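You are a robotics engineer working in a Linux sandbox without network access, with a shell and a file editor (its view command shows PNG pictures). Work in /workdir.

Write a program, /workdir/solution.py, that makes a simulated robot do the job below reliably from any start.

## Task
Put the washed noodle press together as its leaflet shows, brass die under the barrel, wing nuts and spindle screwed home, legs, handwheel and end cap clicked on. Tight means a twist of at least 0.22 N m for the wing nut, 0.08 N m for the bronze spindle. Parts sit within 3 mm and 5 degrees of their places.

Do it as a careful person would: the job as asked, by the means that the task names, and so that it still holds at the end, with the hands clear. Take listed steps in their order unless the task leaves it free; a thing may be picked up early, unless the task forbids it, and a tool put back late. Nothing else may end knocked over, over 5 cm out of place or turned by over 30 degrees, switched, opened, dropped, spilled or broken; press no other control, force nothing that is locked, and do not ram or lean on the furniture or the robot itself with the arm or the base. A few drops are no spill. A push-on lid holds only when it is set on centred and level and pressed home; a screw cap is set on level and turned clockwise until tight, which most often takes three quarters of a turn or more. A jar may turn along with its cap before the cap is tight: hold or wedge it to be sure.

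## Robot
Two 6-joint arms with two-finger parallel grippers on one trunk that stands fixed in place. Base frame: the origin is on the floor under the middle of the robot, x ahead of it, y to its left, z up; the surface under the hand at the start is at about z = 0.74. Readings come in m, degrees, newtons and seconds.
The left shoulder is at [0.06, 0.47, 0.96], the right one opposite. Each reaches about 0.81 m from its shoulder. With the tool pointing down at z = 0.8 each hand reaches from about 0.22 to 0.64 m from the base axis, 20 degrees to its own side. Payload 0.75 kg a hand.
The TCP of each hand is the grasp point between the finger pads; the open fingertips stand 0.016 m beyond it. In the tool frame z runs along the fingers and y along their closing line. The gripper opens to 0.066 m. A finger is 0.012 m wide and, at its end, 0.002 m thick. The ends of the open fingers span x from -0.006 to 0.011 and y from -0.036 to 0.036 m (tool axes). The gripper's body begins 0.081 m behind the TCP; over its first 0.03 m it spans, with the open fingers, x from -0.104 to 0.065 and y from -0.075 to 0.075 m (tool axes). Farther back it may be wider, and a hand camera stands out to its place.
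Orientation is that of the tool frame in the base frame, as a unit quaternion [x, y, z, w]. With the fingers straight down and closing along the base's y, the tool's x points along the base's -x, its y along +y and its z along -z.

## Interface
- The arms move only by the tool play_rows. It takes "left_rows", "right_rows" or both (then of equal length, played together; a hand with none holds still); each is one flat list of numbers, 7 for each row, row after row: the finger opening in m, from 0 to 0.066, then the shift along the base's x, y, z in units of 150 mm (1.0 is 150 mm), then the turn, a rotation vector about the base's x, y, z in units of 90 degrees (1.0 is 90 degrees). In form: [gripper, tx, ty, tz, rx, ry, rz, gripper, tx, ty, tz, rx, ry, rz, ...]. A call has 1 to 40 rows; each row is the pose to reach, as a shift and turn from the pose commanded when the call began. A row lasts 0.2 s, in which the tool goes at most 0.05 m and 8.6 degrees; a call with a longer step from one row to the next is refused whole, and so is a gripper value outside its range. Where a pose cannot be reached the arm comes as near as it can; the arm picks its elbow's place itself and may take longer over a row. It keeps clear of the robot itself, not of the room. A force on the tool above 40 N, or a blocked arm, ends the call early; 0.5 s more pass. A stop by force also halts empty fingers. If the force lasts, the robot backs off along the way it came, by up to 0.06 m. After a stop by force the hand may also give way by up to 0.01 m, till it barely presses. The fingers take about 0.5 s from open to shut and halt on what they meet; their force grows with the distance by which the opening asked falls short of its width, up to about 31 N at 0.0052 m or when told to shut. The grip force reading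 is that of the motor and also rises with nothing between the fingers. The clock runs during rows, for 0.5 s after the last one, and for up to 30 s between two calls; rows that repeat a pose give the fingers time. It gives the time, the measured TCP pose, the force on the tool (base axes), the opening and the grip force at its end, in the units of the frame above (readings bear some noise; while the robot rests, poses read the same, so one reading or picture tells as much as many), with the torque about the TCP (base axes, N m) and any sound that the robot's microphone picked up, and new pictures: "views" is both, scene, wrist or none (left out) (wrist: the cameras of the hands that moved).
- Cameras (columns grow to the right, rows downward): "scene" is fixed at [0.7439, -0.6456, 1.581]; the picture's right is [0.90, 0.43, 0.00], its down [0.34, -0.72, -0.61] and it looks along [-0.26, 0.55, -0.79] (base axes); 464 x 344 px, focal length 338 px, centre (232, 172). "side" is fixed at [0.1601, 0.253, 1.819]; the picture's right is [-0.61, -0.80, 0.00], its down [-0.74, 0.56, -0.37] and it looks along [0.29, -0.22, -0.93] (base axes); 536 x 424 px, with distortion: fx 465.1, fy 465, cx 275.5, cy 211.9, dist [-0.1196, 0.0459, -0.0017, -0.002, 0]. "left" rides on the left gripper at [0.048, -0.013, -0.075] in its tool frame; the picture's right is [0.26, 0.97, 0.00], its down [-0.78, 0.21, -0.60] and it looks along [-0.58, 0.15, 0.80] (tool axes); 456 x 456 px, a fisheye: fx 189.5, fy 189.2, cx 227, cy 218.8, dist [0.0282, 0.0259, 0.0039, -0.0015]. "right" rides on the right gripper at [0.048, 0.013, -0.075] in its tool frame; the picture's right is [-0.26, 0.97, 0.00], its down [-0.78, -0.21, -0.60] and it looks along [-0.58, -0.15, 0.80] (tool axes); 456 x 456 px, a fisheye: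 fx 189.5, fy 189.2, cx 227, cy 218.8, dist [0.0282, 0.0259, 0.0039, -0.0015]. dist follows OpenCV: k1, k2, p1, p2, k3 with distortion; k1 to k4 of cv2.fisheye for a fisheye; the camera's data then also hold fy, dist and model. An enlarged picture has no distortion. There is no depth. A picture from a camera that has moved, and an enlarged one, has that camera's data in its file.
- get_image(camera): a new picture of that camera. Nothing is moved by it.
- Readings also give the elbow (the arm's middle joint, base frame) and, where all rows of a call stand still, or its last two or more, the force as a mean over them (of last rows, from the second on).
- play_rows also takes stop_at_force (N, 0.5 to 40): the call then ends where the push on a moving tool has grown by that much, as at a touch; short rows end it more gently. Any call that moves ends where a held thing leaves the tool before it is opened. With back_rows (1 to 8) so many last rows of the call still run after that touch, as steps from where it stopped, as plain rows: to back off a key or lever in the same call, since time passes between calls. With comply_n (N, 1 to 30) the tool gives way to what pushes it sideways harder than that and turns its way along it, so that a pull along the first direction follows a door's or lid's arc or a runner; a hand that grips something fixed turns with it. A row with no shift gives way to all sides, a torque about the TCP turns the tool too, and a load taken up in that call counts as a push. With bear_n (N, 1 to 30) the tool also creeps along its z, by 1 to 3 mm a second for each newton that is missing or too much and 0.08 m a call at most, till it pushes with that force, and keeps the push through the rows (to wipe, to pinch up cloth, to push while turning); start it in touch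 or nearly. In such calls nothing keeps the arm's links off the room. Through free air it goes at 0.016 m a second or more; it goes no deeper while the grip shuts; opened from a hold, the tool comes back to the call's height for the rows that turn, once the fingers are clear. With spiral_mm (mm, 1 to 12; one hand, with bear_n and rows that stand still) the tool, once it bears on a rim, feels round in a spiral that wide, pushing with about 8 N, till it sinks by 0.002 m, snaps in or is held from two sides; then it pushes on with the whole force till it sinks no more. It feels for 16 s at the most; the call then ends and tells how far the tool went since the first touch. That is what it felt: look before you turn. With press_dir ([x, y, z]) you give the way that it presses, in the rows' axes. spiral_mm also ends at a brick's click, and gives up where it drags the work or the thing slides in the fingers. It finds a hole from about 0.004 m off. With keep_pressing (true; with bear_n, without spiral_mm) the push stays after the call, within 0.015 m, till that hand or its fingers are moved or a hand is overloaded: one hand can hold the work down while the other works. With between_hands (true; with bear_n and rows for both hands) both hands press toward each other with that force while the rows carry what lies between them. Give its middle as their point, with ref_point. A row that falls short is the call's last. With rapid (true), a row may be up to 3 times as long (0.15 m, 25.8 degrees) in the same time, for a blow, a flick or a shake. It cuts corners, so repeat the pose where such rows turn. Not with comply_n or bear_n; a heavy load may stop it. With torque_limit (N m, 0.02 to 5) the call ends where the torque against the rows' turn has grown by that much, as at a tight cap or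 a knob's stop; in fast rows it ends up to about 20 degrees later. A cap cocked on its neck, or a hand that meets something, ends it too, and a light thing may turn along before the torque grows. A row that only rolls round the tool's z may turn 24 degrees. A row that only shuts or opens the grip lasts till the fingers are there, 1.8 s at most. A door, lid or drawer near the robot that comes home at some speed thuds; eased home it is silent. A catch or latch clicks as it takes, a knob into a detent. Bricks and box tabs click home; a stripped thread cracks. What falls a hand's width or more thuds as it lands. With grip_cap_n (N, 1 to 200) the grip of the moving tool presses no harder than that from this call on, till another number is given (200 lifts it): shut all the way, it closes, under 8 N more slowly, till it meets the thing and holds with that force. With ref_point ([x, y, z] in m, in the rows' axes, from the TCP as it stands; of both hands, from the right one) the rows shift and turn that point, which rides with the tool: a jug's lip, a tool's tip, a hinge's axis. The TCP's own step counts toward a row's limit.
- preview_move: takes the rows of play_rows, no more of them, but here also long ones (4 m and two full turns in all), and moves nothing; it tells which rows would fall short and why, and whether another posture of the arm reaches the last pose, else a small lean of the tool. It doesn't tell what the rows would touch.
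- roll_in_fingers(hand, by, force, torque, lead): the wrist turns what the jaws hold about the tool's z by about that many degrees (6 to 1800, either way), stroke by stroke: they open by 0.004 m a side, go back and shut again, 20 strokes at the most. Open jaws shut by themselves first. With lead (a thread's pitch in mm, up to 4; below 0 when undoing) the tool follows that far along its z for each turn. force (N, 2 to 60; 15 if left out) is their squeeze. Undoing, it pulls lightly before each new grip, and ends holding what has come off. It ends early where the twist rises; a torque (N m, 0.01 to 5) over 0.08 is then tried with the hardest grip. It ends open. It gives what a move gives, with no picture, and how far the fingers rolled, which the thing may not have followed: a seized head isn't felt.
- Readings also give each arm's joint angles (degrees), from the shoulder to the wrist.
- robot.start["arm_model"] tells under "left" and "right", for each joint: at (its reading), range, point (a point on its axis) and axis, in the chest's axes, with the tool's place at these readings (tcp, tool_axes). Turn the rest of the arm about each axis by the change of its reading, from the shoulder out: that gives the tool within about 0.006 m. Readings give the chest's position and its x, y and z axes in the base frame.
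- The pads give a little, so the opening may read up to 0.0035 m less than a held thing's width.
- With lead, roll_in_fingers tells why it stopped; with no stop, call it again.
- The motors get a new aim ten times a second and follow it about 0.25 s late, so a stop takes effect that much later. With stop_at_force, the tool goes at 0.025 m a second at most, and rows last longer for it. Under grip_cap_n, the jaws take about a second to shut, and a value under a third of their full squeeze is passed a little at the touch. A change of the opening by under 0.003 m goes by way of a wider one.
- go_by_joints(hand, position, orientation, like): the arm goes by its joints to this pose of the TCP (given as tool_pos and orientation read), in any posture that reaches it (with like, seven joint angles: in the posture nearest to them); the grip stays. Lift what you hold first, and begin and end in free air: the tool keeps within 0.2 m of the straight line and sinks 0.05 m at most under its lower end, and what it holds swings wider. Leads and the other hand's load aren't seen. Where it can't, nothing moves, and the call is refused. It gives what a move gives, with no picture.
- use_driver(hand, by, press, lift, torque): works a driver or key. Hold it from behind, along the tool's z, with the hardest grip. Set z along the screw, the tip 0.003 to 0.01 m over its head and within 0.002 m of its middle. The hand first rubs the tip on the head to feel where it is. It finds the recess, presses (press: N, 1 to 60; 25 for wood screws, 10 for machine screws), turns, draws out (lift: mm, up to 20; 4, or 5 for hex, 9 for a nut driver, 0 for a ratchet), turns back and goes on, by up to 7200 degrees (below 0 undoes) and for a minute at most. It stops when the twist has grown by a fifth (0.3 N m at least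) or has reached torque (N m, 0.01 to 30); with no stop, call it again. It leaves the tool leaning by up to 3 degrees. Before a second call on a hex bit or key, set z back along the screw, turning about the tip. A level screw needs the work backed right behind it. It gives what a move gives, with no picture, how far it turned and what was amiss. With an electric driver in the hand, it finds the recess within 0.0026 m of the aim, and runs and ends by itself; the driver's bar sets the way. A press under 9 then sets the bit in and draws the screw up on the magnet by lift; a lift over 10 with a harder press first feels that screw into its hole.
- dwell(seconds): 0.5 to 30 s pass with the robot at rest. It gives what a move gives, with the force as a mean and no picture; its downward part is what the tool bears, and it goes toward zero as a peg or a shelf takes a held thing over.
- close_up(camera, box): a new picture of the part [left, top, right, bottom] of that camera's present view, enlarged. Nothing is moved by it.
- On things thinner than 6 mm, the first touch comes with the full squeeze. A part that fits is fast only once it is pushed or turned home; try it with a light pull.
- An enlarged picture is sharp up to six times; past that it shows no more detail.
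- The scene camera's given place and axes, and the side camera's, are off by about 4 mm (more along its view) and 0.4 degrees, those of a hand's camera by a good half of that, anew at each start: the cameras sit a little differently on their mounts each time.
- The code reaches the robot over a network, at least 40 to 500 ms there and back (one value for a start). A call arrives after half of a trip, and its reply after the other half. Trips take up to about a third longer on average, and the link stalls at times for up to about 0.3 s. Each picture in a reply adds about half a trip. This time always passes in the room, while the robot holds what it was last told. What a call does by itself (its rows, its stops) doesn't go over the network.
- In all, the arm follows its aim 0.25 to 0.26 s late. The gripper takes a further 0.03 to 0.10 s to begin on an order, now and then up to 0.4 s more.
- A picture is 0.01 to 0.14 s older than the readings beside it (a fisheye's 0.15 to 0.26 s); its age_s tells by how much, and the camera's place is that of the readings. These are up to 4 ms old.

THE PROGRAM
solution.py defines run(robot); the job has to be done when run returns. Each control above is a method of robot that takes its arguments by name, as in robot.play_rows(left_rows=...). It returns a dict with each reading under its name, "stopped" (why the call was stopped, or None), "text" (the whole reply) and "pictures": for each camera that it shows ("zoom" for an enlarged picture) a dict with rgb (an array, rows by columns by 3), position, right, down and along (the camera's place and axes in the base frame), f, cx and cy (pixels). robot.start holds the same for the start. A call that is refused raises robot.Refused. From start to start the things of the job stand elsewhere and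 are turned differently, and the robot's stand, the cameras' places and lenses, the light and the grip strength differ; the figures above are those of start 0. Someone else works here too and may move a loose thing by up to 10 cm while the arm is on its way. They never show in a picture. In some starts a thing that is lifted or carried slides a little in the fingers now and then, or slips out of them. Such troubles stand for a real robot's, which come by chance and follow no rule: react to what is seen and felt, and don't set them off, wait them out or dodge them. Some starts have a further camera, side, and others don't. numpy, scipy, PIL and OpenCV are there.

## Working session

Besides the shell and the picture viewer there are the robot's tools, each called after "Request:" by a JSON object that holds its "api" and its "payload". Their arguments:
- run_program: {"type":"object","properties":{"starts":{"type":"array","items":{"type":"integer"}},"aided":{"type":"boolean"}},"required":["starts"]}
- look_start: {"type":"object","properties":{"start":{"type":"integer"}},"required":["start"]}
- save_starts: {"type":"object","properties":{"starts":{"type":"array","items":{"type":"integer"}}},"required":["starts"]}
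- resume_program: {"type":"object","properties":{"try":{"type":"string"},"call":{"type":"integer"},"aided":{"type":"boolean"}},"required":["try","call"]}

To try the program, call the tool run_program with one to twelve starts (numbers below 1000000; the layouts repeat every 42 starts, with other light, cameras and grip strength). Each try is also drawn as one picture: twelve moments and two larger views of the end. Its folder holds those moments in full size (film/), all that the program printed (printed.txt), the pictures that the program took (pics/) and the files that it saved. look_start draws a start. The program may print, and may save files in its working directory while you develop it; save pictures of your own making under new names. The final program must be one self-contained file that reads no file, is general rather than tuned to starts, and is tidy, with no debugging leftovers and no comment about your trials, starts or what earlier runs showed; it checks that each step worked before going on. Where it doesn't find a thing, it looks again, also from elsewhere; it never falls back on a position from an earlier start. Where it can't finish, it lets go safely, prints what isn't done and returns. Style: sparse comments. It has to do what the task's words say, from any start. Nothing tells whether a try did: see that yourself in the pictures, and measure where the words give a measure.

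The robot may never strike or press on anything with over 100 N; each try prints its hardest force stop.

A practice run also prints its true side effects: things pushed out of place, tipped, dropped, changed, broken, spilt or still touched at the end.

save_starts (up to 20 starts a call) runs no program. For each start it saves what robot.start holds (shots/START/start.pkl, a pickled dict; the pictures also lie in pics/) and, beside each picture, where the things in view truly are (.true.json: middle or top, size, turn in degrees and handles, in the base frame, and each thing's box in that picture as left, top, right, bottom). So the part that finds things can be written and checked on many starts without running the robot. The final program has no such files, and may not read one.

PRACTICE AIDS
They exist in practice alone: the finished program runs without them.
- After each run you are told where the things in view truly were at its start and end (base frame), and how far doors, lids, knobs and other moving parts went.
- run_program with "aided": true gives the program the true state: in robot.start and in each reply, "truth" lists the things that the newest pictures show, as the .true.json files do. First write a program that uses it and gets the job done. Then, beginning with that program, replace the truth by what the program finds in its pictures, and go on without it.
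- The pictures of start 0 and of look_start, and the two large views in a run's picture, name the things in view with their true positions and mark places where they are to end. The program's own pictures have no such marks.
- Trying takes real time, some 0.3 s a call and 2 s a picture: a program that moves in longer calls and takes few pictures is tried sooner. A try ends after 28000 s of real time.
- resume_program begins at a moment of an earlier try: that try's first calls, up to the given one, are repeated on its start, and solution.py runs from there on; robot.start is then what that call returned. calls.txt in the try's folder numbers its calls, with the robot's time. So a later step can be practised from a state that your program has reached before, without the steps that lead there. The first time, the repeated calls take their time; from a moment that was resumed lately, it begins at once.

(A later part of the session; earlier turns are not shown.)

```bash
cd /workdir; cat src/f_plan.py
```

```text
# ---------------------------------------------------------------- room to move

FAR = 0.03
LEAST_ROOM, LEAST_MARGIN = 3 * MM, 3 * MM
CLUTTER_HEIGHT = 0.05


class Thing:
    """A thing with its pose: in the room, or in the hand while it is held."""

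    def __init__(self, kind, pose, shape=None):
        self.kind, self.pose, self.shape = kind, pose, shape or kind.shape
        self.name, self.faintest = (kind.name, kind.faintest) if kind else ("", 0.0)
        self.fitted, self.quality, self.refuted = False, 0.0, []

    @property
    def body(self):
        return self.shape, self.pose


class Scene:
    """The known things, and a map of where anything else stands."""

    def __init__(self):
        self.things, self.daring = [], 0.0
        self.apart = np.full(Sheet.SIZE, 1.0, np.float32)
        self.height = np.full(Sheet.SIZE, CLUTTER_HEIGHT, np.float32)
        self.bare = np.zeros(Sheet.SIZE, np.float32)

    def named(self, name):
        return [t for t in self.things if t.name == name]

    @contextlib.contextmanager
    def changed(self, added=(), gone=()):
        before = self.things
        self.things = [t for t in before if t not in gone and t not in added] + list(added)
        try:
            yield
        finally:
            self.things = before

    def covers(self, but=None):
        return [(t.shape, t.pose, -0.12 * MM) for t in self.things if t is not but]

    @staticmethod
    def footprint(thing):
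        P = Sheet.places() + UP * (thing.pose[2, 3] + 4 * MM)
        near = np.linalg.norm(P - thing.pose[:3, 3], axis=-1) < 2 * thing.shape.radius + FAR
        near[near] = thing.shape.distance(apply(inv(thing.pose), P[near])) < 0.016
        return near

    def add_found(self, thing):
        """Adds a thing that may have been taken for clutter."""
        self.things.append(thing)
        self.apart = cv2.distanceTransform(((self.apart > 0) | self.footprint(thing)).astype(np.uint8), cv2.DIST_L2, 3) * MM

    def map_clutter(self, sheets):
        seen = np.any([s.weight > 0 for s in sheets], 0)
        bench = np.any([(s.weight > 0) & (paint_match(s.tones.astype(np.float32), "bench") > 0.4) for s in sheets], 0)
        x, y, _ = np.moveaxis(Sheet.places(), -1, 0)
        own = np.any([self.footprint(thing) for thing in self.things], 0)
        odd = cv2.morphologyEx((seen & ~bench & ~own).astype(np.uint8), cv2.MORPH_OPEN, np.ones((5, 5)))
        known = cv2.morphologyEx((seen | own).astype(np.uint8), cv2.MORPH_CLOSE, np.ones((41, 41)))
        self.bare = cv2.distanceTransform(known * (1 - odd), cv2.DIST_L2, 3) * MM
        odd = cv2.morphologyEx(odd * (x > WORK_AREA[0, 0] + 0.01), cv2.MORPH_CLOSE, np.ones((13, 13)))
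        depth = cv2.distanceTransform(odd, cv2.DIST_L2, 3) * MM
        odd[(y < -0.3) & (x < 0.66) & (depth < 0.025)] = 0
        self.apart = cv2.distanceTransform(1 - odd, cv2.DIST_L2, 3) * MM
        self.height = np.clip(1.8 * depth * ((x > 0.62) & (np.abs(y) < 0.33)), CLUTTER_HEIGHT, 0.25)

    def lookup(self, table, P):
        at = np.clip(((P[..., :2] - Sheet.CORNER) / MM).astype(int), 0, np.array(Sheet.SIZE) - 1)
        return table[at[..., 0], at[..., 1]]

    def distances(self, P, target=None, bonus=0.0):
        """How far points lie from everything, up to FAR; from the middle of the target, bonus is added."""
        z = P[:, 2] - BENCH
        d = np.minimum(z, FAR)
        d = np.minimum(d, np.maximum(P[:, 0] - 0.19, z - 0.11))
        low = np.nonzero((z < CLUTTER_HEIGHT + FAR) | (P[:, 0] > 0.62))[0]
        above = z[low] - self.lookup(self.height, P[low])
        d[low] = np.minimum(d[low], np.hypot(self.lookup(self.apart, P[low]), np.maximum(above, 0)))
        x, y = P[:, 0].copy(), P[:, 1].copy()
        for thing in self.things:
            centre, span = apply(thing.pose, thing.shape.middle), np.abs(thing.pose[:3, :3]) @ (thing.shape.high - thing.shape.middle) + FAR
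            near = np.nonzero((z < centre[2] + span[2] - BENCH) & (np.abs(x - centre[0]) < span[0]) & (np.abs(y - centre[1]) < span[1]))[0]
            if len(near):
                local = apply(inv(thing.pose), P[near])
                spared = bonus[near % len(bonus)] * (np.hypot(*local[:, :2].T) < 0.043) if thing is target else 0
                d[near] = np.minimum(d[near], thing.shape.distance(local) + spared)
        return d

    def room(self, arm, poses, width, load=None, target=None, close=True):
        """The least room round the hand, forearm and load (shape, pose in the hand) at each tool pose."""
        poses = np.asarray(poses).reshape(-1, 4, 4)
        if len(poses) > 100:
            return np.concatenate([self.room(arm, part, width, load, target, close) for part in np.array_split(poses, len(poses) // 50)])
        P, allowed, pads = hand_skin(arm.hand, width)
        if load:
            P = np.vstack([P, apply(load[1], load[0].hull)])
        P = np.concatenate([P @ np.swapaxes(poses[:, :3, :3], 1, 2) + poses[:, None, :3, 3], arm.forearm(poses)], 1)
        allowed, bonus = (np.pad(a * close, (0, P.shape[1] - len(a))) for a in (allowed, pads * 7 * MM))
        d = self.distances(P.reshape(-1, 3), target, bonus).reshape(P.shape[:2])
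        return np.where(d > -0.7 * MM, d + allowed + self.daring, d).min(1, initial=FAR)


def route(scene, arm, goal):
    """Joint angles, one set to a row, that take the arm clear of everything to the true pose goal."""
    start, width, load = arm.true_of(arm.read), max(arm.opening, arm.width), arm.held and arm.held.body
    poses = [start, goal]
    for end in (start, goal):
        inward = unit((arm.shoulder - end[:3, 3]) * [1, 1, 0])
        backward = unit(-end[:3, 2] * [1, 1, 0] + 0.05 * inward)
        moves = [UP * up + inward * back for up, back in ((0.04, 0), (0.1, 0), (0.07, 0.05), (0.16, 0.04), (0.1, 0.13), (0.22, 0.13))]
        moves += [-0.05 * end[:3, 2], -0.11 * end[:3, 2], 0.06 * backward + 0.015 * UP, 0.11 * backward + 0.04 * UP]
        poses += [shifted(end, d) for d in moves]
        poses += [frame(arm.shoulder - inward * out + UP * up, tool_turn(np.arctan2(-inward[1], -inward[0]), 25 * DEG))
                  for out, up in ((0.4, 0.05), (0.42, 0.16))]
    poses = np.array(poses)
    poses = poses[(arm.margin(poses) > 0) | (np.arange(len(poses)) < 2)]
    nodes = arm.true_joints(poses)
    nodes[0], nodes[1] = arm.angles, arm.joints(arm.read_of(goal))
    ends = scene.room(arm, poses[:2], width, load, close=False)
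    offsets = [gap(arm.rough_pose(nodes[k]), poses[k]) for k in (0, 1)]
    scale = np.array([0.55, 0.55, 0.4, 0.2, 0.22, 0.17])

    def length(a, b):
        return norm((nodes[a] - nodes[b]) * scale)

    def leg(a, b):
        count = int(length(a, b) / 0.012) + 2
        qs = nodes[a] + np.linspace(0, 1, count)[:, None] * (nodes[b] - nodes[a])
        away = np.linalg.norm((qs[:, None] - nodes[:2]) * scale, axis=-1)
        tools = arm.rough_pose(qs)
        tools[:, :3, 3] += np.exp(-away / 0.08) @ np.array(offsets)[:, :3]
        room = scene.room(arm, tools, width, load, close=False)
        needed = np.minimum(0.026, (np.minimum(ends, 0.012) - 2.5 * MM + 0.16 * np.maximum(away - 0.04, 0)).min(1))
        too_heavy = nodes[b, 1] < nodes[a, 1] - 0.2 * DEG and arm.overload(qs, arm.held).max() > OVERTAXED
        return qs, room, float((room - needed).min()) - too_heavy

    for slack in (0, 4 * MM, 9 * MM):
        queue, done = [(length(0, 1), 0.0, [0], [])], set()
        while queue:
            _, cost, path, legs = heapq.heappop(queue)
            if path[-1] in done:
                continue
            if len(path) > 1:
                qs, room, spare = leg(*path[-2:])
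                if spare < -slack:
                    continue
                legs = legs + [(qs, room)]
            if path[-1] == 1:
                return paced(legs, scale)
            done.add(path[-1])
            for n in set(range(len(nodes))) - done:
                total = cost + length(path[-1], n) + 0.02
                heapq.heappush(queue, (total + length(n, 1), total, path + [n], legs))
    raise Stuck(f"the {arm.hand} arm has no clear way")


def paced(legs, scale):
    """Rows along the legs: slow where room is short, at corners and at both ends."""
    rows = []
    for qs, room in legs:
        total = norm((qs[-1] - qs[0]) * scale) + 1e-6
        room = cv2.erode(room.astype(np.float32), np.ones((5, 1))).ravel()
        gone = 0.0
        while gone < total:
            pace = np.interp(np.interp(gone / total, np.linspace(0, 1, len(room)), room), [0.008, FAR], [0.007, 0.034])
            gone = min(total, gone + min(pace, 0.008 + 0.7 * gone, 0.003 + 0.45 * (total - gone)))
            rows.append(qs[0] + (qs[-1] - qs[0]) * gone / total)
    return rows


# ---------------------------------------------------------------- grasps

class Grasp:
    """The tool's pose in a part's frame, the part's width there, and the squeeze."""

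    def __init__(self, pose, width, force, cost, play=22):
        self.pose, self.width, self.force, self.cost = pose, width * MM, force, cost
        self.opening = min(OPEN, self.width + play * MM)
        self.release = min(OPEN, self.width + 10 * MM)


# Height of the lowest fingertip corner, depth of the part's axis on the pads, width (all mm) and squeeze (N).
PINCHES = {"leg": (32, 2, 22, 200), "table": (9.5, 10, 50.3, 200), "seal": (0, 11, 58.7, 9), "barrel": (40, 3, 58.3, 200),
           "piston": (60, 8, 18, 200), "lid": (7.5, 9, 58.3, 200), "yoke": (2, 8, 36, 200), "wing nut": (1.5, 10, 18, 200),
           "spindle": (33, 8, 29.7, 200), "handwheel": (10.7, 10, 27.9, 200), "end cap": (2, 9, 22, 200),
           "brass die": (10.5, 10, 44, 200), "black die": (8.5, 10, 44, 200), "white die": (8.5, 10, 44, 200)}


def pinch(tip, depth, tilt, azimuth=0.0, x=0.0):
    R = tool_turn(azimuth, tilt)
    z = tip + (16 - depth) * np.cos(tilt) + 4.5 * abs(np.sin(tilt))
    return frame((np.array([x, 0, z]) - R @ [2.5, 0, depth]) * MM, R)


@functools.cache
def grasps_for(name):
    grasps = []
    for degrees in range(-20, 66, 5):
        tilt, cost = degrees * DEG, ((degrees - 22) / 25) ** 2
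        if name == "dish":
            for side in (-1, 1):
                wall = frame((0, side * 35.5 * MM, 13 * MM), about(0, -side * 19 * DEG))
                grasps.append(Grasp(wall @ pinch(0, 9, tilt), 3, 200, cost, 17))
            continue
        tip, depth, width, force = PINCHES[name]
        if name == "table":
            past_posts = (80, 90, 100) if degrees > 30 else (20, 30, 40, 50, 130, 140, 150, 160) if degrees < 20 else ()
            grasps += [Grasp(pinch(tip, depth, tilt, a * DEG), width, force, cost) for a in past_posts]
        elif name == "yoke":
            for x, higher in itertools.product((0, -12, -24, -34, -46, -58), (0, 3, 6) if degrees > 45 else (0,)):
                grasps.append(Grasp(pinch(tip + higher, depth, tilt, 0, x), width, force, cost + (x / 12) ** 2 + higher, 30))
        else:
            grasps.append(Grasp(pinch(tip, depth, tilt), width, force, cost))
            if name == "barrel":
                grasps.append(Grasp(pinch(52, 8, tilt), width, force, cost + 0.5))
            if name == "wing nut":
                grasps += [Grasp(pinch(tip, depth, tilt, a * DEG), width, force, cost + 1) for a in (-22, 22)]
                grasps.append(Grasp(pinch(4, 9, tilt, np.pi / 2), 37.6, 15, cost + 10, 18))
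    return grasps


def holds_for(name):
    """Ways to pull a large part over the bench: where along it the hand is, how far it may turn the part, and the grasps."""
    if name == "table":
        ways = itertools.product((45, 75), range(0, 51, 10), range(0, 360, 20))
        by_post = [Grasp(pinch(tip, 4, tilt * DEG, a * DEG, POST_X), 12.9, 200, 5 + tip / 50) for tip, tilt, a in ways]
        return [(0.0, 6 * DEG, grasps_for(name)), (POST_X * MM, 0.0, by_post)]
    ways = itertools.product((-20, 0, 20), range(30, 56, 5), range(30, 151, 15))
    on_top = [Grasp(pinch(19, 16, tilt * DEG, a * DEG, x), 16 / abs(np.cos(a * DEG)) if abs(a - 90) > 20 else 44, 0, (x / 10) ** 2 + tilt / 30 + ((a - 90) / 25) ** 2, 0)
              for x, tilt, a in ways]
    return [(0.0, 5 * DEG, on_top)]


def turns_of(period, skews=(0.0,)):
    """The turns of a part that a grasp may go by, with their costs."""
    turns = np.arange(0, 2 * np.pi - 1e-6, period or 10 * DEG)
    return (turns[:, None] + skews).ravel(), np.tile((np.array(skews) / (9 * DEG)) ** 2, len(turns))


def rate(scene, arm, grasps, place, turns, target=None, rise=0.0, lifted=None):
    """For each grasp the least cost of working at the part's pose place, and the part's pose turned to suit."""
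    turned = place @ np.array([flat(0, 0, 0, a) for a in turns[0]])
    tools = turned[None] @ np.array([g.pose for g in grasps])[:, None]
    raised = tools.copy()
    raised[..., 2, 3] += rise
    margin = np.minimum(arm.margin(tools), arm.margin(raised)) + scene.daring
    q = arm.true_joints(tools)
    costs = (np.maximum(0.045 - margin, 0) / 0.02) ** 2 + (q[..., 3] / 1.1) ** 2 + (q[..., 5] / 2.0) ** 2 + 0.03 / np.maximum(margin, 1e-4) + turns[1]
    overload = arm.overload(q, lifted)
    costs += (np.maximum(overload + 0.7, 0) / 0.2) ** 2
    costs[(margin < LEAST_MARGIN) | (overload > 0)] = np.inf
    widths = np.array([g.opening if target else g.release for g in grasps])
    for width in set(widths):
        test = np.isfinite(costs) & (widths == width)[:, None]
        if test.any():
            room = np.minimum(scene.room(arm, tools[test], width, target=target), scene.room(arm, (tools[test] + raised[test]) / 2, width, target=target))
            costs[test] += np.where(room < LEAST_ROOM, np.inf, (np.maximum(0.016 - room, 0) / 0.005) ** 2 + 0.01 / np.maximum(room - 2 * MM, 1e-4))
    return costs.min(1), turned[costs.argmin(1)]


def rate_takes(scene, arms, thing):
    """Each arm's rates for taking a thing. A yoke may be gripped askew, as it then swings flat to the pads."""
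    skews = [0.0]
    with scene.changed([thing]):
        for side in (-1, 1) if thing.name == "yoke" and thing.pose[2, 3] < BENCH + 0.01 else ():
            skews += itertools.takewhile(lambda a: fits(scene, thing, spin(thing.pose, a), 5 * MM), side * DEG * np.array([10, 20, 30]))
        return [rate(scene, arm, grasps_for(thing.name), thing.pose, turns_of(thing.kind.period, skews), thing, 0.03, thing) for arm in arms]


def rate_puts(scene, arms, seat):
    return [rate(scene, arm, grasps_for(seat.name), seat.pose, turns_of(seat.period), None, seat.rise) for arm in arms]


def standoff(scene, arm, aim, width, target):
    """The shift from a grasp to a pose in free air along a straight way, and the least room on that way."""
    back, lengths, choices = -aim[:3, 2], np.arange(0.005, 0.16, 0.005), []
    for k, way in enumerate(unit([UP, UP + back, back, back * [1, 1, 0] + 0.4 * UP])):
        poses = np.array([shifted(aim, way * d) for d in lengths])
        tight = np.minimum.accumulate(scene.room(arm, poses, width, target=target))
        loose = scene.room(arm, poses, width, close=False)
        merit = 2 * np.minimum(tight, 0.011) + np.minimum(loose, 0.015) - 0.05 * lengths - 0.0004 * k
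        barred = (lengths < 0.03) | (arm.margin(poses) + scene.daring < 0)
        best = (merit - barred).argmax()
        choices.append((merit[best] - barred[best], way * lengths[best], min(tight[best], loose[best]) - barred[best]))
    return max(choices, key=lambda c: c[0])[1:]


def free_height(scene, arm, heights):
    """The first of these rises of the hand at which it and its load are clear of everything, or the last within reach."""
    poses = np.array([shifted(arm.true_of(arm.read), h * UP) for h in heights])
    poses = poses[:max(1, np.minimum.accumulate(arm.margin(poses) > -2 * MM).sum())]
    clear = scene.room(arm, poses, arm.width, arm.held.body, close=False) > 8 * MM
    return heights[clear.argmax() if clear.any() else len(poses) - 1]


def fits(scene, thing, T, room):
    """Whether the thing would stand free on the bench at T."""
    foot = apply(T, thing.shape.hull[thing.shape.hull[:, 2] < 0.02] * [1, 1, 0] + UP * 6 * MM)
    lows = [other.shape.distance(apply(inv(other.pose), foot)).min() for other in scene.things if other is not thing]
    return min(lows) > room and scene.lookup(scene.bare, foot).min() > room - 3 * MM


def rests_for(scene, thing):
    """Free places on the bench that both arms reach, roomiest first."""
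    P = grid(np.arange(0.3, 0.62, 0.01), np.arange(-0.3, 0.4, 0.01), BENCH).reshape(-1, 3)
    room = scene.lookup(scene.bare, P)
    for other in scene.things:
        for z in (4 * MM, 12 * MM):
            room = np.minimum(room, other.shape.distance(apply(inv(other.pose), P + UP * z)))
    room, large = room - min(thing.shape.high[:2]), thing.kind.large
    merit, rests = np.minimum(room, 0.016 if large else 0.06) - 0.15 * np.hypot(P[:, 0] - 0.33, P[:, 1]), []
    merit[room < 0.011] = -np.inf
    while len(rests) < (6 if large else 10) and np.isfinite(merit.max()):
        place = P[merit.argmax()]
        turned = [flat(*place, a) for a in (np.arange(0, np.pi, 20 * DEG) if thing.kind.period else [0])]
        turned = [T for T in turned if not large or fits(scene, thing, T, 0.011)]
        rests += [turned] * bool(turned)
        merit[np.linalg.norm(P - place, axis=1) < (0.04 if turned else 0.005)] = -np.inf
    return sum(rests, [])


# ---------------------------------------------------------------- plans

HOVER = 9 * MM
DETOUR = 7.0


class Seat:
    """Where a part goes: its pose, the heights above it (mm) where it meets an opening, and the part that takes it up."""

    def __init__(self, name, pose, entries=(), host=None, click=False, clear=0.0, force=0, any_way_round=False):
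        self.name, self.pose, self.entries, self.host = name, pose, [e * MM for e in entries], host
        self.period = 0.0 if any_way_round else KINDS[name].period
        self.click, self.force = click, 24 if click else force
        self.clear = max([clear * MM] + self.entries)
        self.rise = self.clear + HOVER
        self.meant, self.part = None, None


class Plan:
    """One arm takes a thing, turned as source, with a grasp and carries or drags it to goal: its seat or a rest."""

    def __init__(self, cost=np.inf, thing=None, arm=None, grasp=None, source=None, goal=None):
        self.cost, self.thing, self.arm, self.grasp, self.source, self.goal = cost, thing, arm, grasp, source, goal
        self.resting = self.dragging = False
        self.gripped, self.taken, self.tries = 0.0, None, 0


def cheapest(plans):
    return min(plans, key=lambda p: p.cost, default=Plan())


def way_cost(scene, plan, there, turned, width):
    """The cost of the open hand's way to or from a thing."""
    with scene.changed([there]):
        room = standoff(scene, plan.arm, turned @ plan.grasp.pose, width, there)[1]
    return np.inf if room < 2 * MM else (max(0.007 - room, 0) / 0.002) ** 2


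def best_plan(scene, arms, thing, takes, puts):
    """The cheapest carry in which the open hand also has a way to the thing and away from it."""
    grasps, best = grasps_for(thing.name), Plan()
    plans = [Plan(cost + grasp.cost, thing, arm, grasp, source, goal) for arm, (take, sources), (put, goals) in zip(arms, takes, puts)
             for cost, grasp, source, goal in zip(take + put, grasps, sources, goals)]
    for plan in sorted(plans, key=lambda p: p.cost)[:12]:
        if plan.cost < best.cost:
            plan.cost += way_cost(scene, plan, thing, plan.source, plan.grasp.opening)
            plan.cost += way_cost(scene, plan, Thing(thing.kind, plan.goal), plan.goal, plan.grasp.release)
            best = cheapest([best, plan])
    return best


def ease(scene, arms, thing):
    """The cost of lifting a thing and setting it down again."""
    takes = rate_takes(scene, arms, thing)
    with scene.changed(gone=[thing]):
        return best_plan(scene, arms, thing, takes, takes).cost


def drags_for(scene, arm, thing):
    """Straight pulls over free bench, each with the cheapest hold that has reach and room all the way."""
    for (x, most_turn, holds), source in itertools.product(holds_for(thing.name), (thing.pose, spin(thing.pose, np.pi))):
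        with scene.changed([thing]):
            costs = rate(scene, arm, holds, source, turns_of(2 * np.pi), thing)[0] + [hold.cost for hold in holds]
        plans = [Plan(costs[k], thing, arm, holds[k], source) for k in np.argsort(costs)[:8] if np.isfinite(costs[k])]
        for plan in plans:
            plan.cost += way_cost(scene, plan, thing, source, plan.grasp.opening)
        plans = sorted((p for p in plans if np.isfinite(p.cost)), key=lambda p: p.cost)[:4]
        pivot = apply(source, [x, 0, 0])
        back = unit((arm.shoulder - pivot) * [1, 1, 0])
        for swing, turn in itertools.product(np.linspace(-0.7, 0.7, 5), np.unique(np.linspace(-1, 1, 5) * most_turn)):
            left = plans
            for step in range(1, 19 if plans else 0):
                goal = nudged(source, np.r_[rot(UP * swing) @ back * 0.01 * step, UP * turn * step], pivot)
                if not fits(scene, thing, goal, min(step, 4) * 2 * MM):
                    break
                left = list(itertools.dropwhile(lambda p: not passable(scene, p, goal), left))
                if not left:
                    break
                if step in (4, 7, 10, 14, 18):
                    drag = copy.copy(left[0])
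                    drag.goal, drag.dragging, drag.cost = goal, True, drag.cost + 0.1 * step + abs(turn) * step
                    yield drag


def passable(scene, plan, T):
    tool = T @ plan.grasp.pose
    return plan.arm.margin(tool) + scene.daring > 0 and scene.room(plan.arm, tool, plan.grasp.opening)[0] > 4 * MM


def least(*rates):
    """The least sum of these rates that one arm gets with one grasp."""
    return min(sum(costs for costs, _ in own).min() for own in zip(*rates))


def by_rest(scene, arms, thing, takes, puts, plan):
    """A carry to a rest on the way to the seat, if that beats the plan. It counts on further rests if there is no other way."""
    def stop_at(rest, onward):
        first = best_plan(scene, arms, thing, takes, downs(rest))
        first.cost, first.resting = first.cost + DETOUR + onward, True
        return first

    downs = functools.cache(lambda rest: rate_puts(scene, arms, Seat(rest.name, rest.pose)))
    ups = {rest: rate_takes(scene, arms, rest) for rest in (Thing(thing.kind, T) for T in rests_for(scene, thing))}
    onward = {}
    for rest in sorted(ups, key=lambda rest: least(ups[rest], puts)):
        if least(takes) + least(ups[rest], puts) + DETOUR + 1 < plan.cost:
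            onward[rest] = best_plan(scene, arms, rest, ups[rest], puts).cost
            plan = cheapest([plan, stop_at(rest, onward[rest])])
    if np.isfinite(plan.cost) or not onward:
        return plan
    for _ in range(2):
        later = {rest: min(least(up, downs(last)) + DETOUR + cost for last, cost in onward.items()) for rest, up in ups.items()}
        onward = {rest: min(cost, onward.get(rest, np.inf)) for rest, cost in later.items()}
    return cheapest(stop_at(rest, cost) for rest, cost in onward.items() if np.isfinite(cost))


def by_drag(scene, arms, thing, takes, puts, plan):
    """A pull toward the robot, if that beats the plan. What is hard to lift is pulled nearer even with no carry in view."""
    floor = least(puts)
    for drag in sorted((drag for arm in arms for drag in drags_for(scene, arm, thing)), key=lambda drag: drag.cost):
        drag.cost += DETOUR
        if drag.cost + floor > plan.cost:
            break
        stand_in, onward = Thing(thing.kind, drag.goal), np.inf
        there = rate_takes(scene, arms, stand_in)
        if least(takes) > 2 * DETOUR:
            onward = floor + min(2 * least(there) + 4 * DETOUR, 100 * (1 + norm(drag.goal[:3, 3] - drag.arm.shoulder)))
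        if drag.cost + least(there, puts) < plan.cost:
            onward = min(onward, best_plan(scene, arms, stand_in, there, puts).cost)
        drag.cost += onward
        plan = cheapest([plan, drag])
    return plan


def plan_move(scene, arms, thing, seat):
    """The plan that takes the thing to its seat; or, where that is much better, first to another place on the bench."""
    takes = rate_takes(scene, arms, thing)
    with scene.changed(gone=[thing]):
        puts = rate_puts(scene, arms, seat)
        plan = best_plan(scene, arms, thing, takes, puts)
        floor = min((put + [g.cost for g in grasps_for(thing.name)]).min() for put, _ in puts)
        if plan.cost > least(takes) + floor + DETOUR + 2:
            plan = by_rest(scene, arms, thing, takes, puts, plan)
        if thing.kind.large and thing.pose[2, 3] < BENCH + 0.01 and plan.cost > floor + 3 * DETOUR:
            plan = by_drag(scene, arms, thing, takes, puts, plan)
    return plan


def replan(scene, plan, seat):
    """Suits a carry to how the thing has come to lie in the hand; turns to a rest if the seat is out of reach or refuses."""
    arm, held, grasp = plan.arm, plan.thing, copy.copy(plan.grasp)
    grasp.pose = inv(held.pose)
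    places = [] if plan.resting or plan.tries > 1 else [(seat, 0.0)]
    places += [(Seat(held.name, T), 100.0) for T in rests_for(scene, held)]
    places += [(Seat(held.name, plan.source), 120.0)] * bool(plan.source[2, 3] < BENCH + 0.015)
    rated = [(rate(scene, arm, [grasp], place.pose, turns_of(place.period), None, place.rise), extra) for place, extra in places]
    options = [(costs[0] + extra, goals[0], extra > 0) for (costs, goals), extra in rated if np.isfinite(costs[0])]
    if not options:
        raise Stuck(f"there is no place to set the {held.name} down")
    _, plan.goal, plan.resting = min(options, key=lambda option: option[0])
```

```bash
cd /workdir; cat src/d_arm.py; cat src/b_parts.py
```

```text
# ---------------------------------------------------------------- arms

OPEN = 0.066
JOINT_ZEROS = np.array([0, -78.795, -11.19, 0, -0.04, 0])
FRICTION = np.array([0.13, 1.15, 0.42, 0.1, 0.14, 0.1]) * DEG
SAG = np.array([0, 0.2, 0.09, 0.65, 0.65, 0]) * DEG
GIVE = np.array([0.37, 0.2, 0.1, 0.6, 0.65, 4.5]) * DEG
JOINT_LIMITS = np.array([[-170, -170, 3, -170, -100, -174], [170, -9.1, 165, 170, 125, 174]]) * DEG
STILL = np.array([0.015, 0.015, 0.03, 0.04, 0.03, 0.04]) * DEG
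OFFSET_SPREAD = np.array([1.3, 1.3, 1.3, 3, 3, 2.5]) * DEG
LINK_WEIGHTS = (7.84, 6.86, 1.96, 6.86)
MOST_LIFT, OVERTAXED = 12.35, 0.3


class Setback(Exception):
    """A step did not go as planned."""


class Stopped(Setback):
    """A move ended early."""


class Missing(Setback):
    """A part is not found anywhere."""


class Stuck(Setback):
    """No move is found that has reach and room."""


def jacobian_at(shoulder, q):
    T, points, axes = forward(shoulder, q)
    return T, np.r_[np.cross(axes, T[:3, 3] - points).T, axes.T]


def weight_torques(shoulder, q, carried=0.0):
    """What each joint bears of the arm's weight and a carried one, for any array of joint angles."""
    T, P, A = forward(shoulder, q)
    centres = [(P[1] + P[2]) / 2, (P[2] + P[3]) / 2, P[4], P[5] + 0.08 * T[..., :3, 2], T[..., :3, 3]]
    loads = list(zip((*LINK_WEIGHTS, carried), centres, (2, 3, 4, 6, 6)))
    return np.array([sum(w * (np.cross(UP, c - P[j]) * A[j]).sum(-1) for w, c, k in loads if k > j) for j in range(6)])


class Misreading:
    """Learns how the true tool pose differs from the read one: joint offsets plus a part that varies with posture."""

    def __init__(self, shoulder):
        self.shoulder, self.samples, self.solved = shoulder, [], None

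    def rigid_part(self):
        """The joints' offsets and the shoulder's shift."""
        if self.solved is None:
            return np.zeros(6), np.zeros(3)
        x = self.solved[1].T @ self.solved[3]
        return x[:6] * OFFSET_SPREAD, x[6:9] * 7 * MM

    def features(self, q):
        T, J = jacobian_at(self.shoulder, q)
        slide = np.r_[np.eye(3), np.zeros((3, 3))]
        return np.hstack([J * OFFSET_SPREAD, slide * 7 * MM, slide @ T[:3, :3] * 2 * MM])

    def kernel(self, qa, Fa, qb, Fb):
        apart = (((qa[:, None] - qb[None]) / [0.3, 0.35, 0.5, 0.6, 0.6, 1.0]) ** 2).sum(-1)
        local = np.diag([2.2 * MM] * 3 + [0.55 * DEG] * 3) ** 2
        return Fa @ Fb.T + np.kron(0.85 * np.exp(-0.5 * apart) + 0.15 * np.exp(-8 * apart), local)

    def add(self, q, error, cov):
        noise = cov + np.diag([0.35 * MM] * 3 + [0.1 * DEG] * 3) ** 2
        self.samples = [s for s in self.samples if np.abs(s[0] - q).max() > 0.05][-45:] + [(q, self.features(q), error, noise)]
        qs, F = np.array([s[0] for s in self.samples]), np.vstack([s[1] for s in self.samples])
        K = self.kernel(qs, F, qs, F)
        for i, s in enumerate(self.samples):
            K[6 * i:6 * i + 6, 6 * i:6 * i + 6] += s[3]
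        K = np.linalg.inv(K)
        self.solved = qs, F, K, K @ np.concatenate([s[2] for s in self.samples])

    def predict(self, q):
        F = self.features(q)
        cov = self.kernel(q[None], F, q[None], F)
        if self.solved is None:
            return np.zeros(6), cov
        qs, Fs, K, weights = self.solved
        cross = self.kernel(q[None], F, qs, Fs)
        return cross @ weights, cov - cross @ K @ cross.T


class Arm:
    """One arm. Its moves are aimed at read poses, and lead each joint by the lag that its friction causes."""

    def __init__(self, link, hand):
        self.link, self.hand = link, hand
        start = link.last
        self.shoulder = np.array(start["arm_model"][hand]["point"][1]) + np.round(start["chest position"], 3)
        self.signs = np.array([-1, 1, 1, -1, 1, -1]) if hand == "left" else np.ones(6)
        self.misreading = Misreading(self.shoulder)
        self.command = self.reported
        self.opening = OPEN
        self.learned = np.zeros((2, 6))
        self.held, self.load, self.strength = None, 0.0, MOST_LIFT
        self.eye = start["pictures"][hand]
        self.mount = self.find_mount()

    def reading(self, name):
        return self.link.last[f"{self.hand}_{name}"]

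    @property
    def reported(self):
        return frame(self.reading("tool_pos"), Rotation.from_quat(self.reading("orientation")).as_matrix())

    @property
    def angles(self):
        """The joint angles that agree best with the angles and the pose as read."""
        q = (np.delete(self.reading("joint angles"), 2) * self.signs + JOINT_ZEROS) * DEG
        T, J = jacobian_at(self.shoulder, q)
        weights = 1 / np.array([0.12 * MM] * 3 + [0.09 * DEG] * 3)
        J = J * weights[:, None]
        return q + np.linalg.solve(J.T @ J + np.eye(6) / (0.03 * DEG) ** 2, J.T @ (gap(T, self.reported) * weights))

    @property
    def read(self):
        return self.pose_at(self.angles)

    @property
    def width(self):
        return float(self.reading("gripper_width"))

    @property
    def twist(self):
        """The torque about the fingers' own axis, where the arm has least friction."""
        return float(np.dot(self.reading("moment"), self.reported[:3, 2]))

    def joints(self, T):
        return joints_for(self.shoulder, T)

    def pose_at(self, q):
        return forward(self.shoulder, q)[0]

    def true_of(self, T):
        return nudged(T, self.misreading.predict(self.joints(T))[0])

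    def read_of(self, T):
        guess = T
        for _ in range(3):
            guess = nudged(T, -self.misreading.predict(self.joints(guess))[0])
        return guess

    def true_joints(self, T):
        """The joint readings, roughly, for any array of true tool poses."""
        offsets, shift = self.misreading.rigid_part()
        return joints_for(self.shoulder + shift, T) - offsets

    def rough_pose(self, q):
        offsets, shift = self.misreading.rigid_part()
        return forward(self.shoulder + shift, q + offsets)[0]

    def margin(self, T):
        return reach_margin(self.true_joints(T))

    def forearm(self, T):
        """Points under and beside the forearm for an array of tool poses."""
        _, points, axes = forward(self.shoulder, self.joints(T))
        below = np.cross(axes[2], axes[3])
        ring = np.stack([below, axes[2], -axes[2], unit(below + axes[2]), unit(below - axes[2])], 1) * 0.038
        return np.concatenate([(points[3] - axes[3] * back)[:, None] + ring for back in np.arange(0, 0.2, 0.025)], 1)

    def overload(self, q, thing):
        """By how many N m a thing is too heavy for the shoulder to raise it. It can still be held and lowered."""
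        return weight_torques(self.shoulder, q, thing.kind.weight if thing else 0.0)[1] - self.strength

    @property
    def overtaxed(self):
        return self.overload(self.angles, self.held) > OVERTAXED

    def lags(self, q):
        """Command minus joint angle while each joint runs down (row 0) or up (row 1)."""
        load = weight_torques(self.shoulder, q, self.load)
        friction = FRICTION + np.eye(6)[1] * 0.12 * DEG * (load[1] - 7)
        return np.array([-friction, friction]) - load * SAG + self.learned

    def give(self, q, force):
        """How far the joints yield when the tool exerts a force (and torque)."""
        return jacobian_at(self.shoulder, q)[1][:len(force)].T @ force * GIVE

    def resync(self):
        """Makes the commanded pose known again, and holds the arm where it is."""
        q = self.angles
        T = self.pose_at(np.clip(q + self.lags(q).mean(0), *JOINT_LIMITS))
        self.command = self.read
        self.link.call("go_by_joints", hand=self.hand, position=T[:3, 3].tolist(), like=list(self.reading("joint angles")),
                       orientation=Rotation.from_matrix(T[:3, :3]).as_quat().tolist())
        self.command = T

    def play(self, poses, openings=None, **options):
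        """Plays commanded poses, with further rows between any that lie too far apart."""
        openings = [self.opening] * len(poses) if openings is None else openings
        steps, last = [], self.command
        for T, opening in zip(poses, openings):
            d = gap(last, T)
            count = int(max(norm(d[:3]) / 0.047, norm(d[3:]) / (8.2 * DEG))) + 1
            steps += [(nudged(last, d * (k + 1) / count), opening) for k in range(count)]
            last = T
        while steps:
            rows = []
            for T, opening in steps[:40]:
                d = gap(self.command, T)
                if norm(d[3:]) > 170 * DEG:
                    break
                rows += [float(opening), *(d[:3] / 0.15).tolist(), *(d[3:] / (90 * DEG)).tolist()]
            (T, self.opening), steps = steps[len(rows) // 7 - 1], steps[len(rows) // 7:]
            reply = self.link.call("play_rows", **{f"{self.hand}_rows": rows}, **options)
            self.command = T
            if reply["stopped"] or "out of reach" in reply["text"]:
                self.resync()
                raise Stopped(f"the {self.hand} arm was stopped ({reply['stopped'] or 'out of reach'})")
        return reply

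    def follow(self, path, learn=True, force=(0, 0, 0), **options):
        """Runs through joint angles, one set to a row, after a row that takes up the friction; bears with force."""
        q = self.angles
        lead, ways, poses = self.joints(self.command) - q - self.give(q, force), np.zeros(6), []
        for target in path:
            if target[1] < q[1] and not np.any(force) and self.overload(target, self.held) > OVERTAXED:
                target = np.where(np.arange(6) == 1, q, target)
            (low, high), give = self.lags(target), self.give(target, force)
            moves = np.abs(target - q) > STILL
            ways = np.where(moves, np.sign(target - q), ways)
            before, lead = lead, np.where(ways > 0, high, np.where(ways < 0, low, lead))
            if not poses and np.abs(lead - before)[1:3].max() > 0.5 * DEG:
                poses.append(self.pose_at(q + give + before + 0.85 * (lead - before)))
            q = np.where(moves, target, q)
            poses.append(self.pose_at(np.clip(target + give + lead, *JOINT_LIMITS)))
        reply = self.play(poses, **options)
        if learn:
            miss = np.clip(target - self.angles, -0.5 * FRICTION, 0.5 * FRICTION)
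            for j in np.nonzero(ways)[0]:
                self.learned[int(ways[j] > 0), j] += miss[j] * (0.6 if j == 1 else 0.3)
        return reply

    def line(self, *poses, pace=5 * MM, **options):
        """Goes straight to one read pose after the other, slowing toward each."""
        start, path = self.read, []
        for T in poses:
            d = gap(start, T)
            count = int(max(norm(d[:3]), norm(d[3:]) * 0.15) / pace) + 2
            path += [self.joints(nudged(start, d * (1 - (1 - k / count) ** 2))) for k in range(1, count + 1)]
            start = T
        return self.follow(path, **options)

    def lift(self, height):
        """Lifts what the fingers hold, and corrects its weight by how far the arm falls short."""
        aim, self.load = shifted(self.read, height * UP), self.held.kind.weight
        self.line(aim, learn=False)
        q = self.angles
        sink = (jacobian_at(self.shoulder, q)[1] @ self.give(q, UP))[2]
        self.load = max(0.0, self.load + float(np.clip(0.45 * (aim[2, 3] - self.read[2, 3]) / sink, -2, 2)))

    def push(self, q, forces, **options):
        """Leans on what the hand touches at joint angles q with one force (and torque) after the other."""
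        low, high = self.lags(q)
        poses = []
        for force in forces:
            give = self.give(q, force)
            command = q + give + (low + high) / 2 + np.clip(2 * give, (low - high) / 2, (high - low) / 2)
            poses.append(self.pose_at(np.clip(command, *JOINT_LIMITS)))
        return self.play(poses, **options)

    def grip(self, *openings, force=200):
        self.play([self.command] * (len(openings) + 1), openings + openings[-1:], grip_cap_n=force)

    def views(self, *balls, whole=False):
        """The hand camera's pictures of (centre, radius) balls, placed where the hand is believed, and that pose."""
        self.link.call("dwell", seconds=0.6)
        lens, tool = View(self.eye), self.true_of(self.read)
        lens.pose = tool @ self.mount
        views = [self.link.enlarged(self.hand, lens, *ball) for ball in balls]
        if whole:
            views.append(View(self.link.call("get_image", camera=self.hand)["pictures"][self.hand]))
        tool = self.true_of(self.read)
        for view in views:
            view.pose, view.blockers = tool @ self.mount, hand_bodies(tool, self.width + 2 * MM, 1.5 * MM)
        return views, tool

    def find_mount(self):
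        """Places the camera on the hand by the outlines of the open fingers."""
        view = View(self.eye)
        view.pose = inv(self.reported) @ view.given
        outline = Shape()
        for side in (-1, 1):
            for a, b in FINGER_OUTLINE:
                ends = (np.array([a, b]) + [0, self.width / MM / 2, 0]) * [1, side, 1]
                outline.line(*ends, count=int(norm(ends[1] - ends[0]) / 2) + 1)

        def edges_at(pose):
            view.pose = pose
            return [Edges(view, outline.points, outline.tangents)]

        fit = fit_pose(view.pose, spread_of([2, 2, 3], 0.25), view.eye, edges_at, -1, rounds=4)
        return fit.pose


class Link:
    """The robot and its latest readings."""

    def __init__(self, robot):
        self.robot, self.last, self.sounds = robot, dict(robot.start), []

    def call(self, name, **arguments):
        try:
            reply = getattr(self.robot, name)(**arguments)
        except self.robot.Refused as refusal:
            raise Setback(f"{name} was refused: {refusal}") from None
        self.last.update(reply)
        for line in reply["text"].splitlines():
            if line.startswith("heard"):
                self.sounds += re.findall("snap|pop|crack|thud", line)
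        DEV.call(name, arguments, reply)  # dev
        return reply

    def enlarged(self, camera, view, centre, radius):
        """An enlarged picture that holds the ball round centre."""
        ray = unit(centre - view.eye)
        side = unit(np.cross(ray, view.pose[:3, 1]))
        ring = [np.cos(a) * side + np.sin(a) * np.cross(ray, side) for a in np.arange(8) * np.pi / 4]
        uv = view.project(centre + radius * np.array(ring))
        low, high = np.clip(uv.min(0), 0, view.size - 20), np.clip(uv.max(0), 20, view.size)
        box = [int(v) for v in np.r_[low, np.maximum(high, low + 20)]]
        return View(self.call("close_up", camera=camera, box=box)["pictures"]["zoom"])
PEGS = [(80 * a, 36 * b) for a in (-1, 1) for b in (-1, 1)]
AXIS_Y, POST_X, RING_X, RING_Y = 30, 58, 40, -55


def make_shapes():
    base = Shape().slab(0, 16, 105, 85, rims="").slab(0.6, 15.9, 104.4, 84.4, 2, rims="b")
    for s in (-1, 1):
        base.line((-102, s * 84.4, 15.7), (102, s * 84.4, 15.7)).line((s * 104.4, -82, 15.7), (s * 104.4, 82, 15.7))
        base.round(16, 21, 26.45, bore=22.8, at=(s * RING_X, RING_Y))
    base.solids = base.solids[2:] + [(np.zeros(2), 0.001, 0.0156, np.array([0.1043, 0.0843]), True, np.zeros((0, 3)))]
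    base.round(16, 20.1, 37.75, bore=34.5, at=(0, AXIS_Y))
    for x, y in PEGS:
        base.round(16, 30.4, 4.95, at=(x, y + AXIS_Y)).round(30.4, 32, 4.95, 3.6, at=(x, y + AXIS_Y), rims="t")

    table = Shape().slab(0, 8, 95, 50, 8, [(x, y, 5.55) for x, y in PEGS] + [(0, 0, 17.9)]).round(8, 18, 25.15, bore=22.85)
    nut = Shape().round(0.65, 10.4, 9, bore=4.35, bores="").round(10.4, 11, 9, 8.35, 4.35, rims="t", bores="t", flank=False)
    nut.round(0, 0.65, 8.35, rims="", flank=False).paddle(7.05, 19, 2.4, 19.25, 2.25, 1.5).paddle(-19, -7.05, 2.4, 19.25, 2.25, 1.5)
    for s in (-1, 1):
        at = (s * POST_X, 0)
        table.round(8, 108, 6.45, at=at).round(108, 132.8, 3.95, at=at).round(132.8, 134, 3.95, 2.8, at=at, rims="t")

    return {
        "base": base,
        "leg": Shape().round(0.3, 60.1, 10.97).round(60.1, 69.5, 4.95).round(69.5, 71.5, 4.95, 2.95, rims="t").arc(16.9, 10.97),
        "dish": Shape().round(0, 9, 32.5, 35.6, 30.5, rims="b", bores="").round(9, 18, 35.6, 38.8, 33.5, rims="", bores="")
        .round(18, 27.6, 38.8, 42, 36.6, rims="t", bores="").round(0, 3, 31, rims="", flank=False).arc(3.2, 30.3),
        "table": table,
        "seal": Shape().round(0.55, 4.45, 29.4, bore=26.05),
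        "stand": Shape().round(0, 10, 28.7, rims="b").round(10, 12.8, 24.3, rims="t", flank=False),
        "die": Shape().round(1, 16.95, 22).round(0, 18, 19, rims="", flank=False),
        "barrel": Shape().round(0.8, 69.2, 29.15, bore=26.4),
        "piston": Shape().round(1.2, 14.8, 25.45).round(14.8, 74.2, 8.95).round(74.2, 76, 7.5, rims="", flank=False),
        "lid": Shape().round(7, 16.1, 29.05, bore=9.6).round(0.8, 7, 25, bore=9.6, rims="b", bores="b"),
        "yoke": Shape().slab(0, 14, 75, 18, 11, [(-POST_X, 0, 4.4), (POST_X, 0, 4.4), (0, 0, 6.45)], spacing=2),
        "nut": nut,
        "spindle": Shape().round(0, 34, 5.85).round(34, 48, 14.8).round(48, 75.5, 4.95).round(75.5, 77, 3.8, rims="", flank=False),
        "wheel": Shape().round(0, 10.2, 41.45, bore=32.7).round(0, 17.2, 13.7, bore=5.3),
        "cap": Shape().round(0.8, 15.8, 10.92).round(15.8, 19.7, 10.92, 6.85, rims="t"),
        "holder": Shape().slab(0, 5, 25, 25).round(5, 25, 12, bore=7),
    }


SHAPES = make_shapes()


# ---------------------------------------------------------------- arm kinematics

UPPER_ARM, FOREARM, WRIST = 0.3059, 0.3, 0.1998
TOOL_AXES = np.array([[0, 0, 1.0], [0, 1, 0], [-1, 0, 0]])
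DOWN = np.diag([-1.0, 1, -1])


def about(axis, angle):
    """Turns about one axis, for any array of angles."""
    angle = np.asarray(angle, float)
    R = np.zeros(angle.shape + (3, 3))
    i, j = (axis + 1) % 3, (axis + 2) % 3
    R[..., axis, axis] = 1
    R[..., i, i] = R[..., j, j] = np.cos(angle)
    R[..., j, i] = np.sin(angle)
    R[..., i, j] = -np.sin(angle)
    return R


def tool_turn(azimuth, tilt, roll=0.0):
    """The tool pointing down, then leaning so that the fingers point out along azimuth."""
    return about(2, azimuth) @ about(1, -np.asarray(tilt)) @ DOWN @ about(2, roll)


def joints_for(shoulder, T):
    """Waist, shoulder, elbow, forearm roll, wrist bend and wrist roll for any array of tool poses."""
    w = T[..., :3, 3] - WRIST * T[..., :3, 2] - shoulder
    d = np.linalg.norm(w, axis=-1)
    waist = np.arctan2(w[..., 1], w[..., 0])
    lift = np.arccos(np.clip((UPPER_ARM ** 2 + d * d - FOREARM ** 2) / (2 * UPPER_ARM * d), -1, 1))
    elbow = np.arccos(np.clip((d * d - UPPER_ARM ** 2 - FOREARM ** 2) / (2 * UPPER_ARM * FOREARM), -1, 1))
    pitch = -np.arcsin(w[..., 2] / d) - lift
    M = np.swapaxes(about(2, waist) @ about(1, pitch + elbow), -1, -2) @ T[..., :3, :3] @ TOOL_AXES.T
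    bend = np.arccos(np.clip(M[..., 0, 0], -1, 1))
    return np.stack([waist, pitch, elbow, np.arctan2(M[..., 1, 0], -M[..., 2, 0]), bend,
                     np.arctan2(M[..., 0, 1], M[..., 0, 2])], -1)


def forward(shoulder, q):
    """The tool pose, and each joint's point and axis, for any array of joint angles."""
    R, p, points, axes = np.eye(3), np.zeros(q.shape[:-1] + (3,)) + shoulder, [], []
    for j, (axis, length) in enumerate(zip((2, 1, 1, 0, 1, 0), (0, UPPER_ARM, FOREARM, 0, 0, WRIST))):
        R = R @ about(axis, q[..., j])
        points.append(p)
        axes.append(R[..., axis])
        p = p + length * R[..., 0]
    T = np.zeros(q.shape[:-1] + (4, 4))
    T[..., :3, :3], T[..., :3, 3], T[..., 3, 3] = R @ TOOL_AXES, p, 1
    return T, np.array(points), np.array(axes)


def reach_margin(q):
    """How far joint angles lie inside the arm's limits, in metres at the wrist (a degree counts as 3 mm)."""
    stretch = np.sqrt(UPPER_ARM ** 2 + FOREARM ** 2 + 2 * UPPER_ARM * FOREARM * np.cos(np.maximum(q[..., 2], 0)))
    q = q / DEG
    turns = np.min([-9.8 - q[..., 1], (q[..., 4] - 8) / 2, 124 - q[..., 4], 110 - np.abs(q[..., 3]),
                    172 - np.abs(q[..., 5]), 160 - q[..., 2]], 0)
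    return np.minimum(0.603 - stretch, turns * 3 * MM)


# ---------------------------------------------------------------- the gripper's shape

FINGER = [(16, -2, 7, 2.5), (0, -7.7, 10.4, 10), (-16, -13.5, 14, 17), (-35, -20, 18, 24), (-58, -26, 24, 26)]
PAD = np.array([(x, 0, z) for x in (-3, 2.5, 8) for z in (-4, 3, 9, 15)]) * MM
FINGER_OUTLINE = [((-1.9, 0, 16.4), (-25.7, 6.6, -50)), ((6.9, 3.9, 17.2), (18, 24.6, -35)), ((0, 0, 16.4), (5.5, 0, 16.3))]
BODY = [((-14, 26), (-75, 75), (-100, -81)), ((-22, 26), (-72, 72), (-120, -100)), ((-34, 22), (-28, 28), (-145, -95)),
        ((-104, -56), (-22, 22), (-140, -84)), ((-60, -30), (-11, 11), (-138, -110)), ((-30, 30), (-32, 32), (-225, -145))]
CAMERA_BOX = {"left": ((34, 66), (-30, 4), (-104, -76)), "right": ((34, 66), (-4, 30), (-104, -76))}


def boxes(rows):
    shape = Shape()
    for (x0, x1), (y0, y1), (z0, z1) in rows:
        shape.slab(z0, z1, (x1 - x0) / 2, (y1 - y0) / 2, at=((x0 + x1) / 2, (y0 + y1) / 2), rims="")
    return shape


def finger_at(z):
    table = np.array(FINGER[::-1], float)
    return [np.interp(z, table[:, 0], table[:, k]) for k in (1, 2, 3)]


def finger_shape(side):
    cuts = [16, 11, 6, 0, -7, -15, -25, -36, -48, -62, -81]
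    rows = []
    for z1, z0 in zip(cuts, cuts[1:]):
        x0, x1, thick = finger_at(max((z0 + z1) / 2, -58))
        rows.append(((x0, x1), sorted((0, side * thick)), (z0, z1)))
    return boxes(rows)


FINGER_SHAPES = {side: finger_shape(side) for side in (-1, 1)}
BODY_SHAPE = boxes(BODY)


def hand_bodies(T, width, grow):
    fingers = [(shape, T @ frame((0, side * width / 2, 0)), grow) for side, shape in FINGER_SHAPES.items()]
    return fingers + [(BODY_SHAPE, T, grow)]


LIMB = Shape().round(-40, 340, 52, rims="", flank=False)


def arm_bodies(shoulder, q):
    T, points, _ = forward(shoulder, q)
    bodies = hand_bodies(T, 0.066, 0.02)
    for a, b in ((points[1], points[2]), (points[2], points[3]), (points[1], points[1] - UP * 0.3 + 1e-3)):
        turn = unit(np.cross(UP, b - a)) * np.arccos(unit(b - a)[2])
        bodies.append((LIMB, frame(a, rot(turn)), 0.01))
    return bodies


def skin(rows, spacing):
    """Points on the faces of boxes given in mm."""
    points = []
    for box in rows:
        axes = [np.linspace(lo, hi, int((hi - lo) / spacing) + 2) for lo, hi in box]
        block = np.stack(np.meshgrid(*axes, indexing="ij"), -1)
        inner = np.zeros(block.shape[:3], bool)
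        inner[1:-1, 1:-1, 1:-1] = True
        points.append(block[~inner])
    return np.vstack(points) * MM


def finger_skin():
    points = []
    for z in np.r_[16, 12, 7, np.arange(0, -81, -8)]:
        x0, x1, thick = finger_at(z)
        points += [(x, y, z) for x in np.linspace(x0, x1, int((x1 - x0) / 9) + 2) for y in np.linspace(0, thick, int(thick / 12) + 2)]
    return np.array(points) * MM


FINGER_SKIN = finger_skin()
BODY_SKINS = {hand: skin(BODY + [CAMERA_BOX[hand]], 13) for hand in HANDS}


def hand_skin(hand, width):
    """Points on the hand; how much nearer than the rest each may come to things; and which lie on the pads."""
    finger = FINGER_SKIN + [0, width / 2, 0]
    P = np.vstack([finger, finger * [1, -1, 1], BODY_SKINS[hand]])
    pads = (np.abs(np.abs(P[:, 1]) - width / 2) < 1e-6) & (np.arange(len(P)) < 2 * len(finger))
    return P, np.interp(P[:, 2], [-0.03, 0.016], [0, 7 * MM]), pads
```

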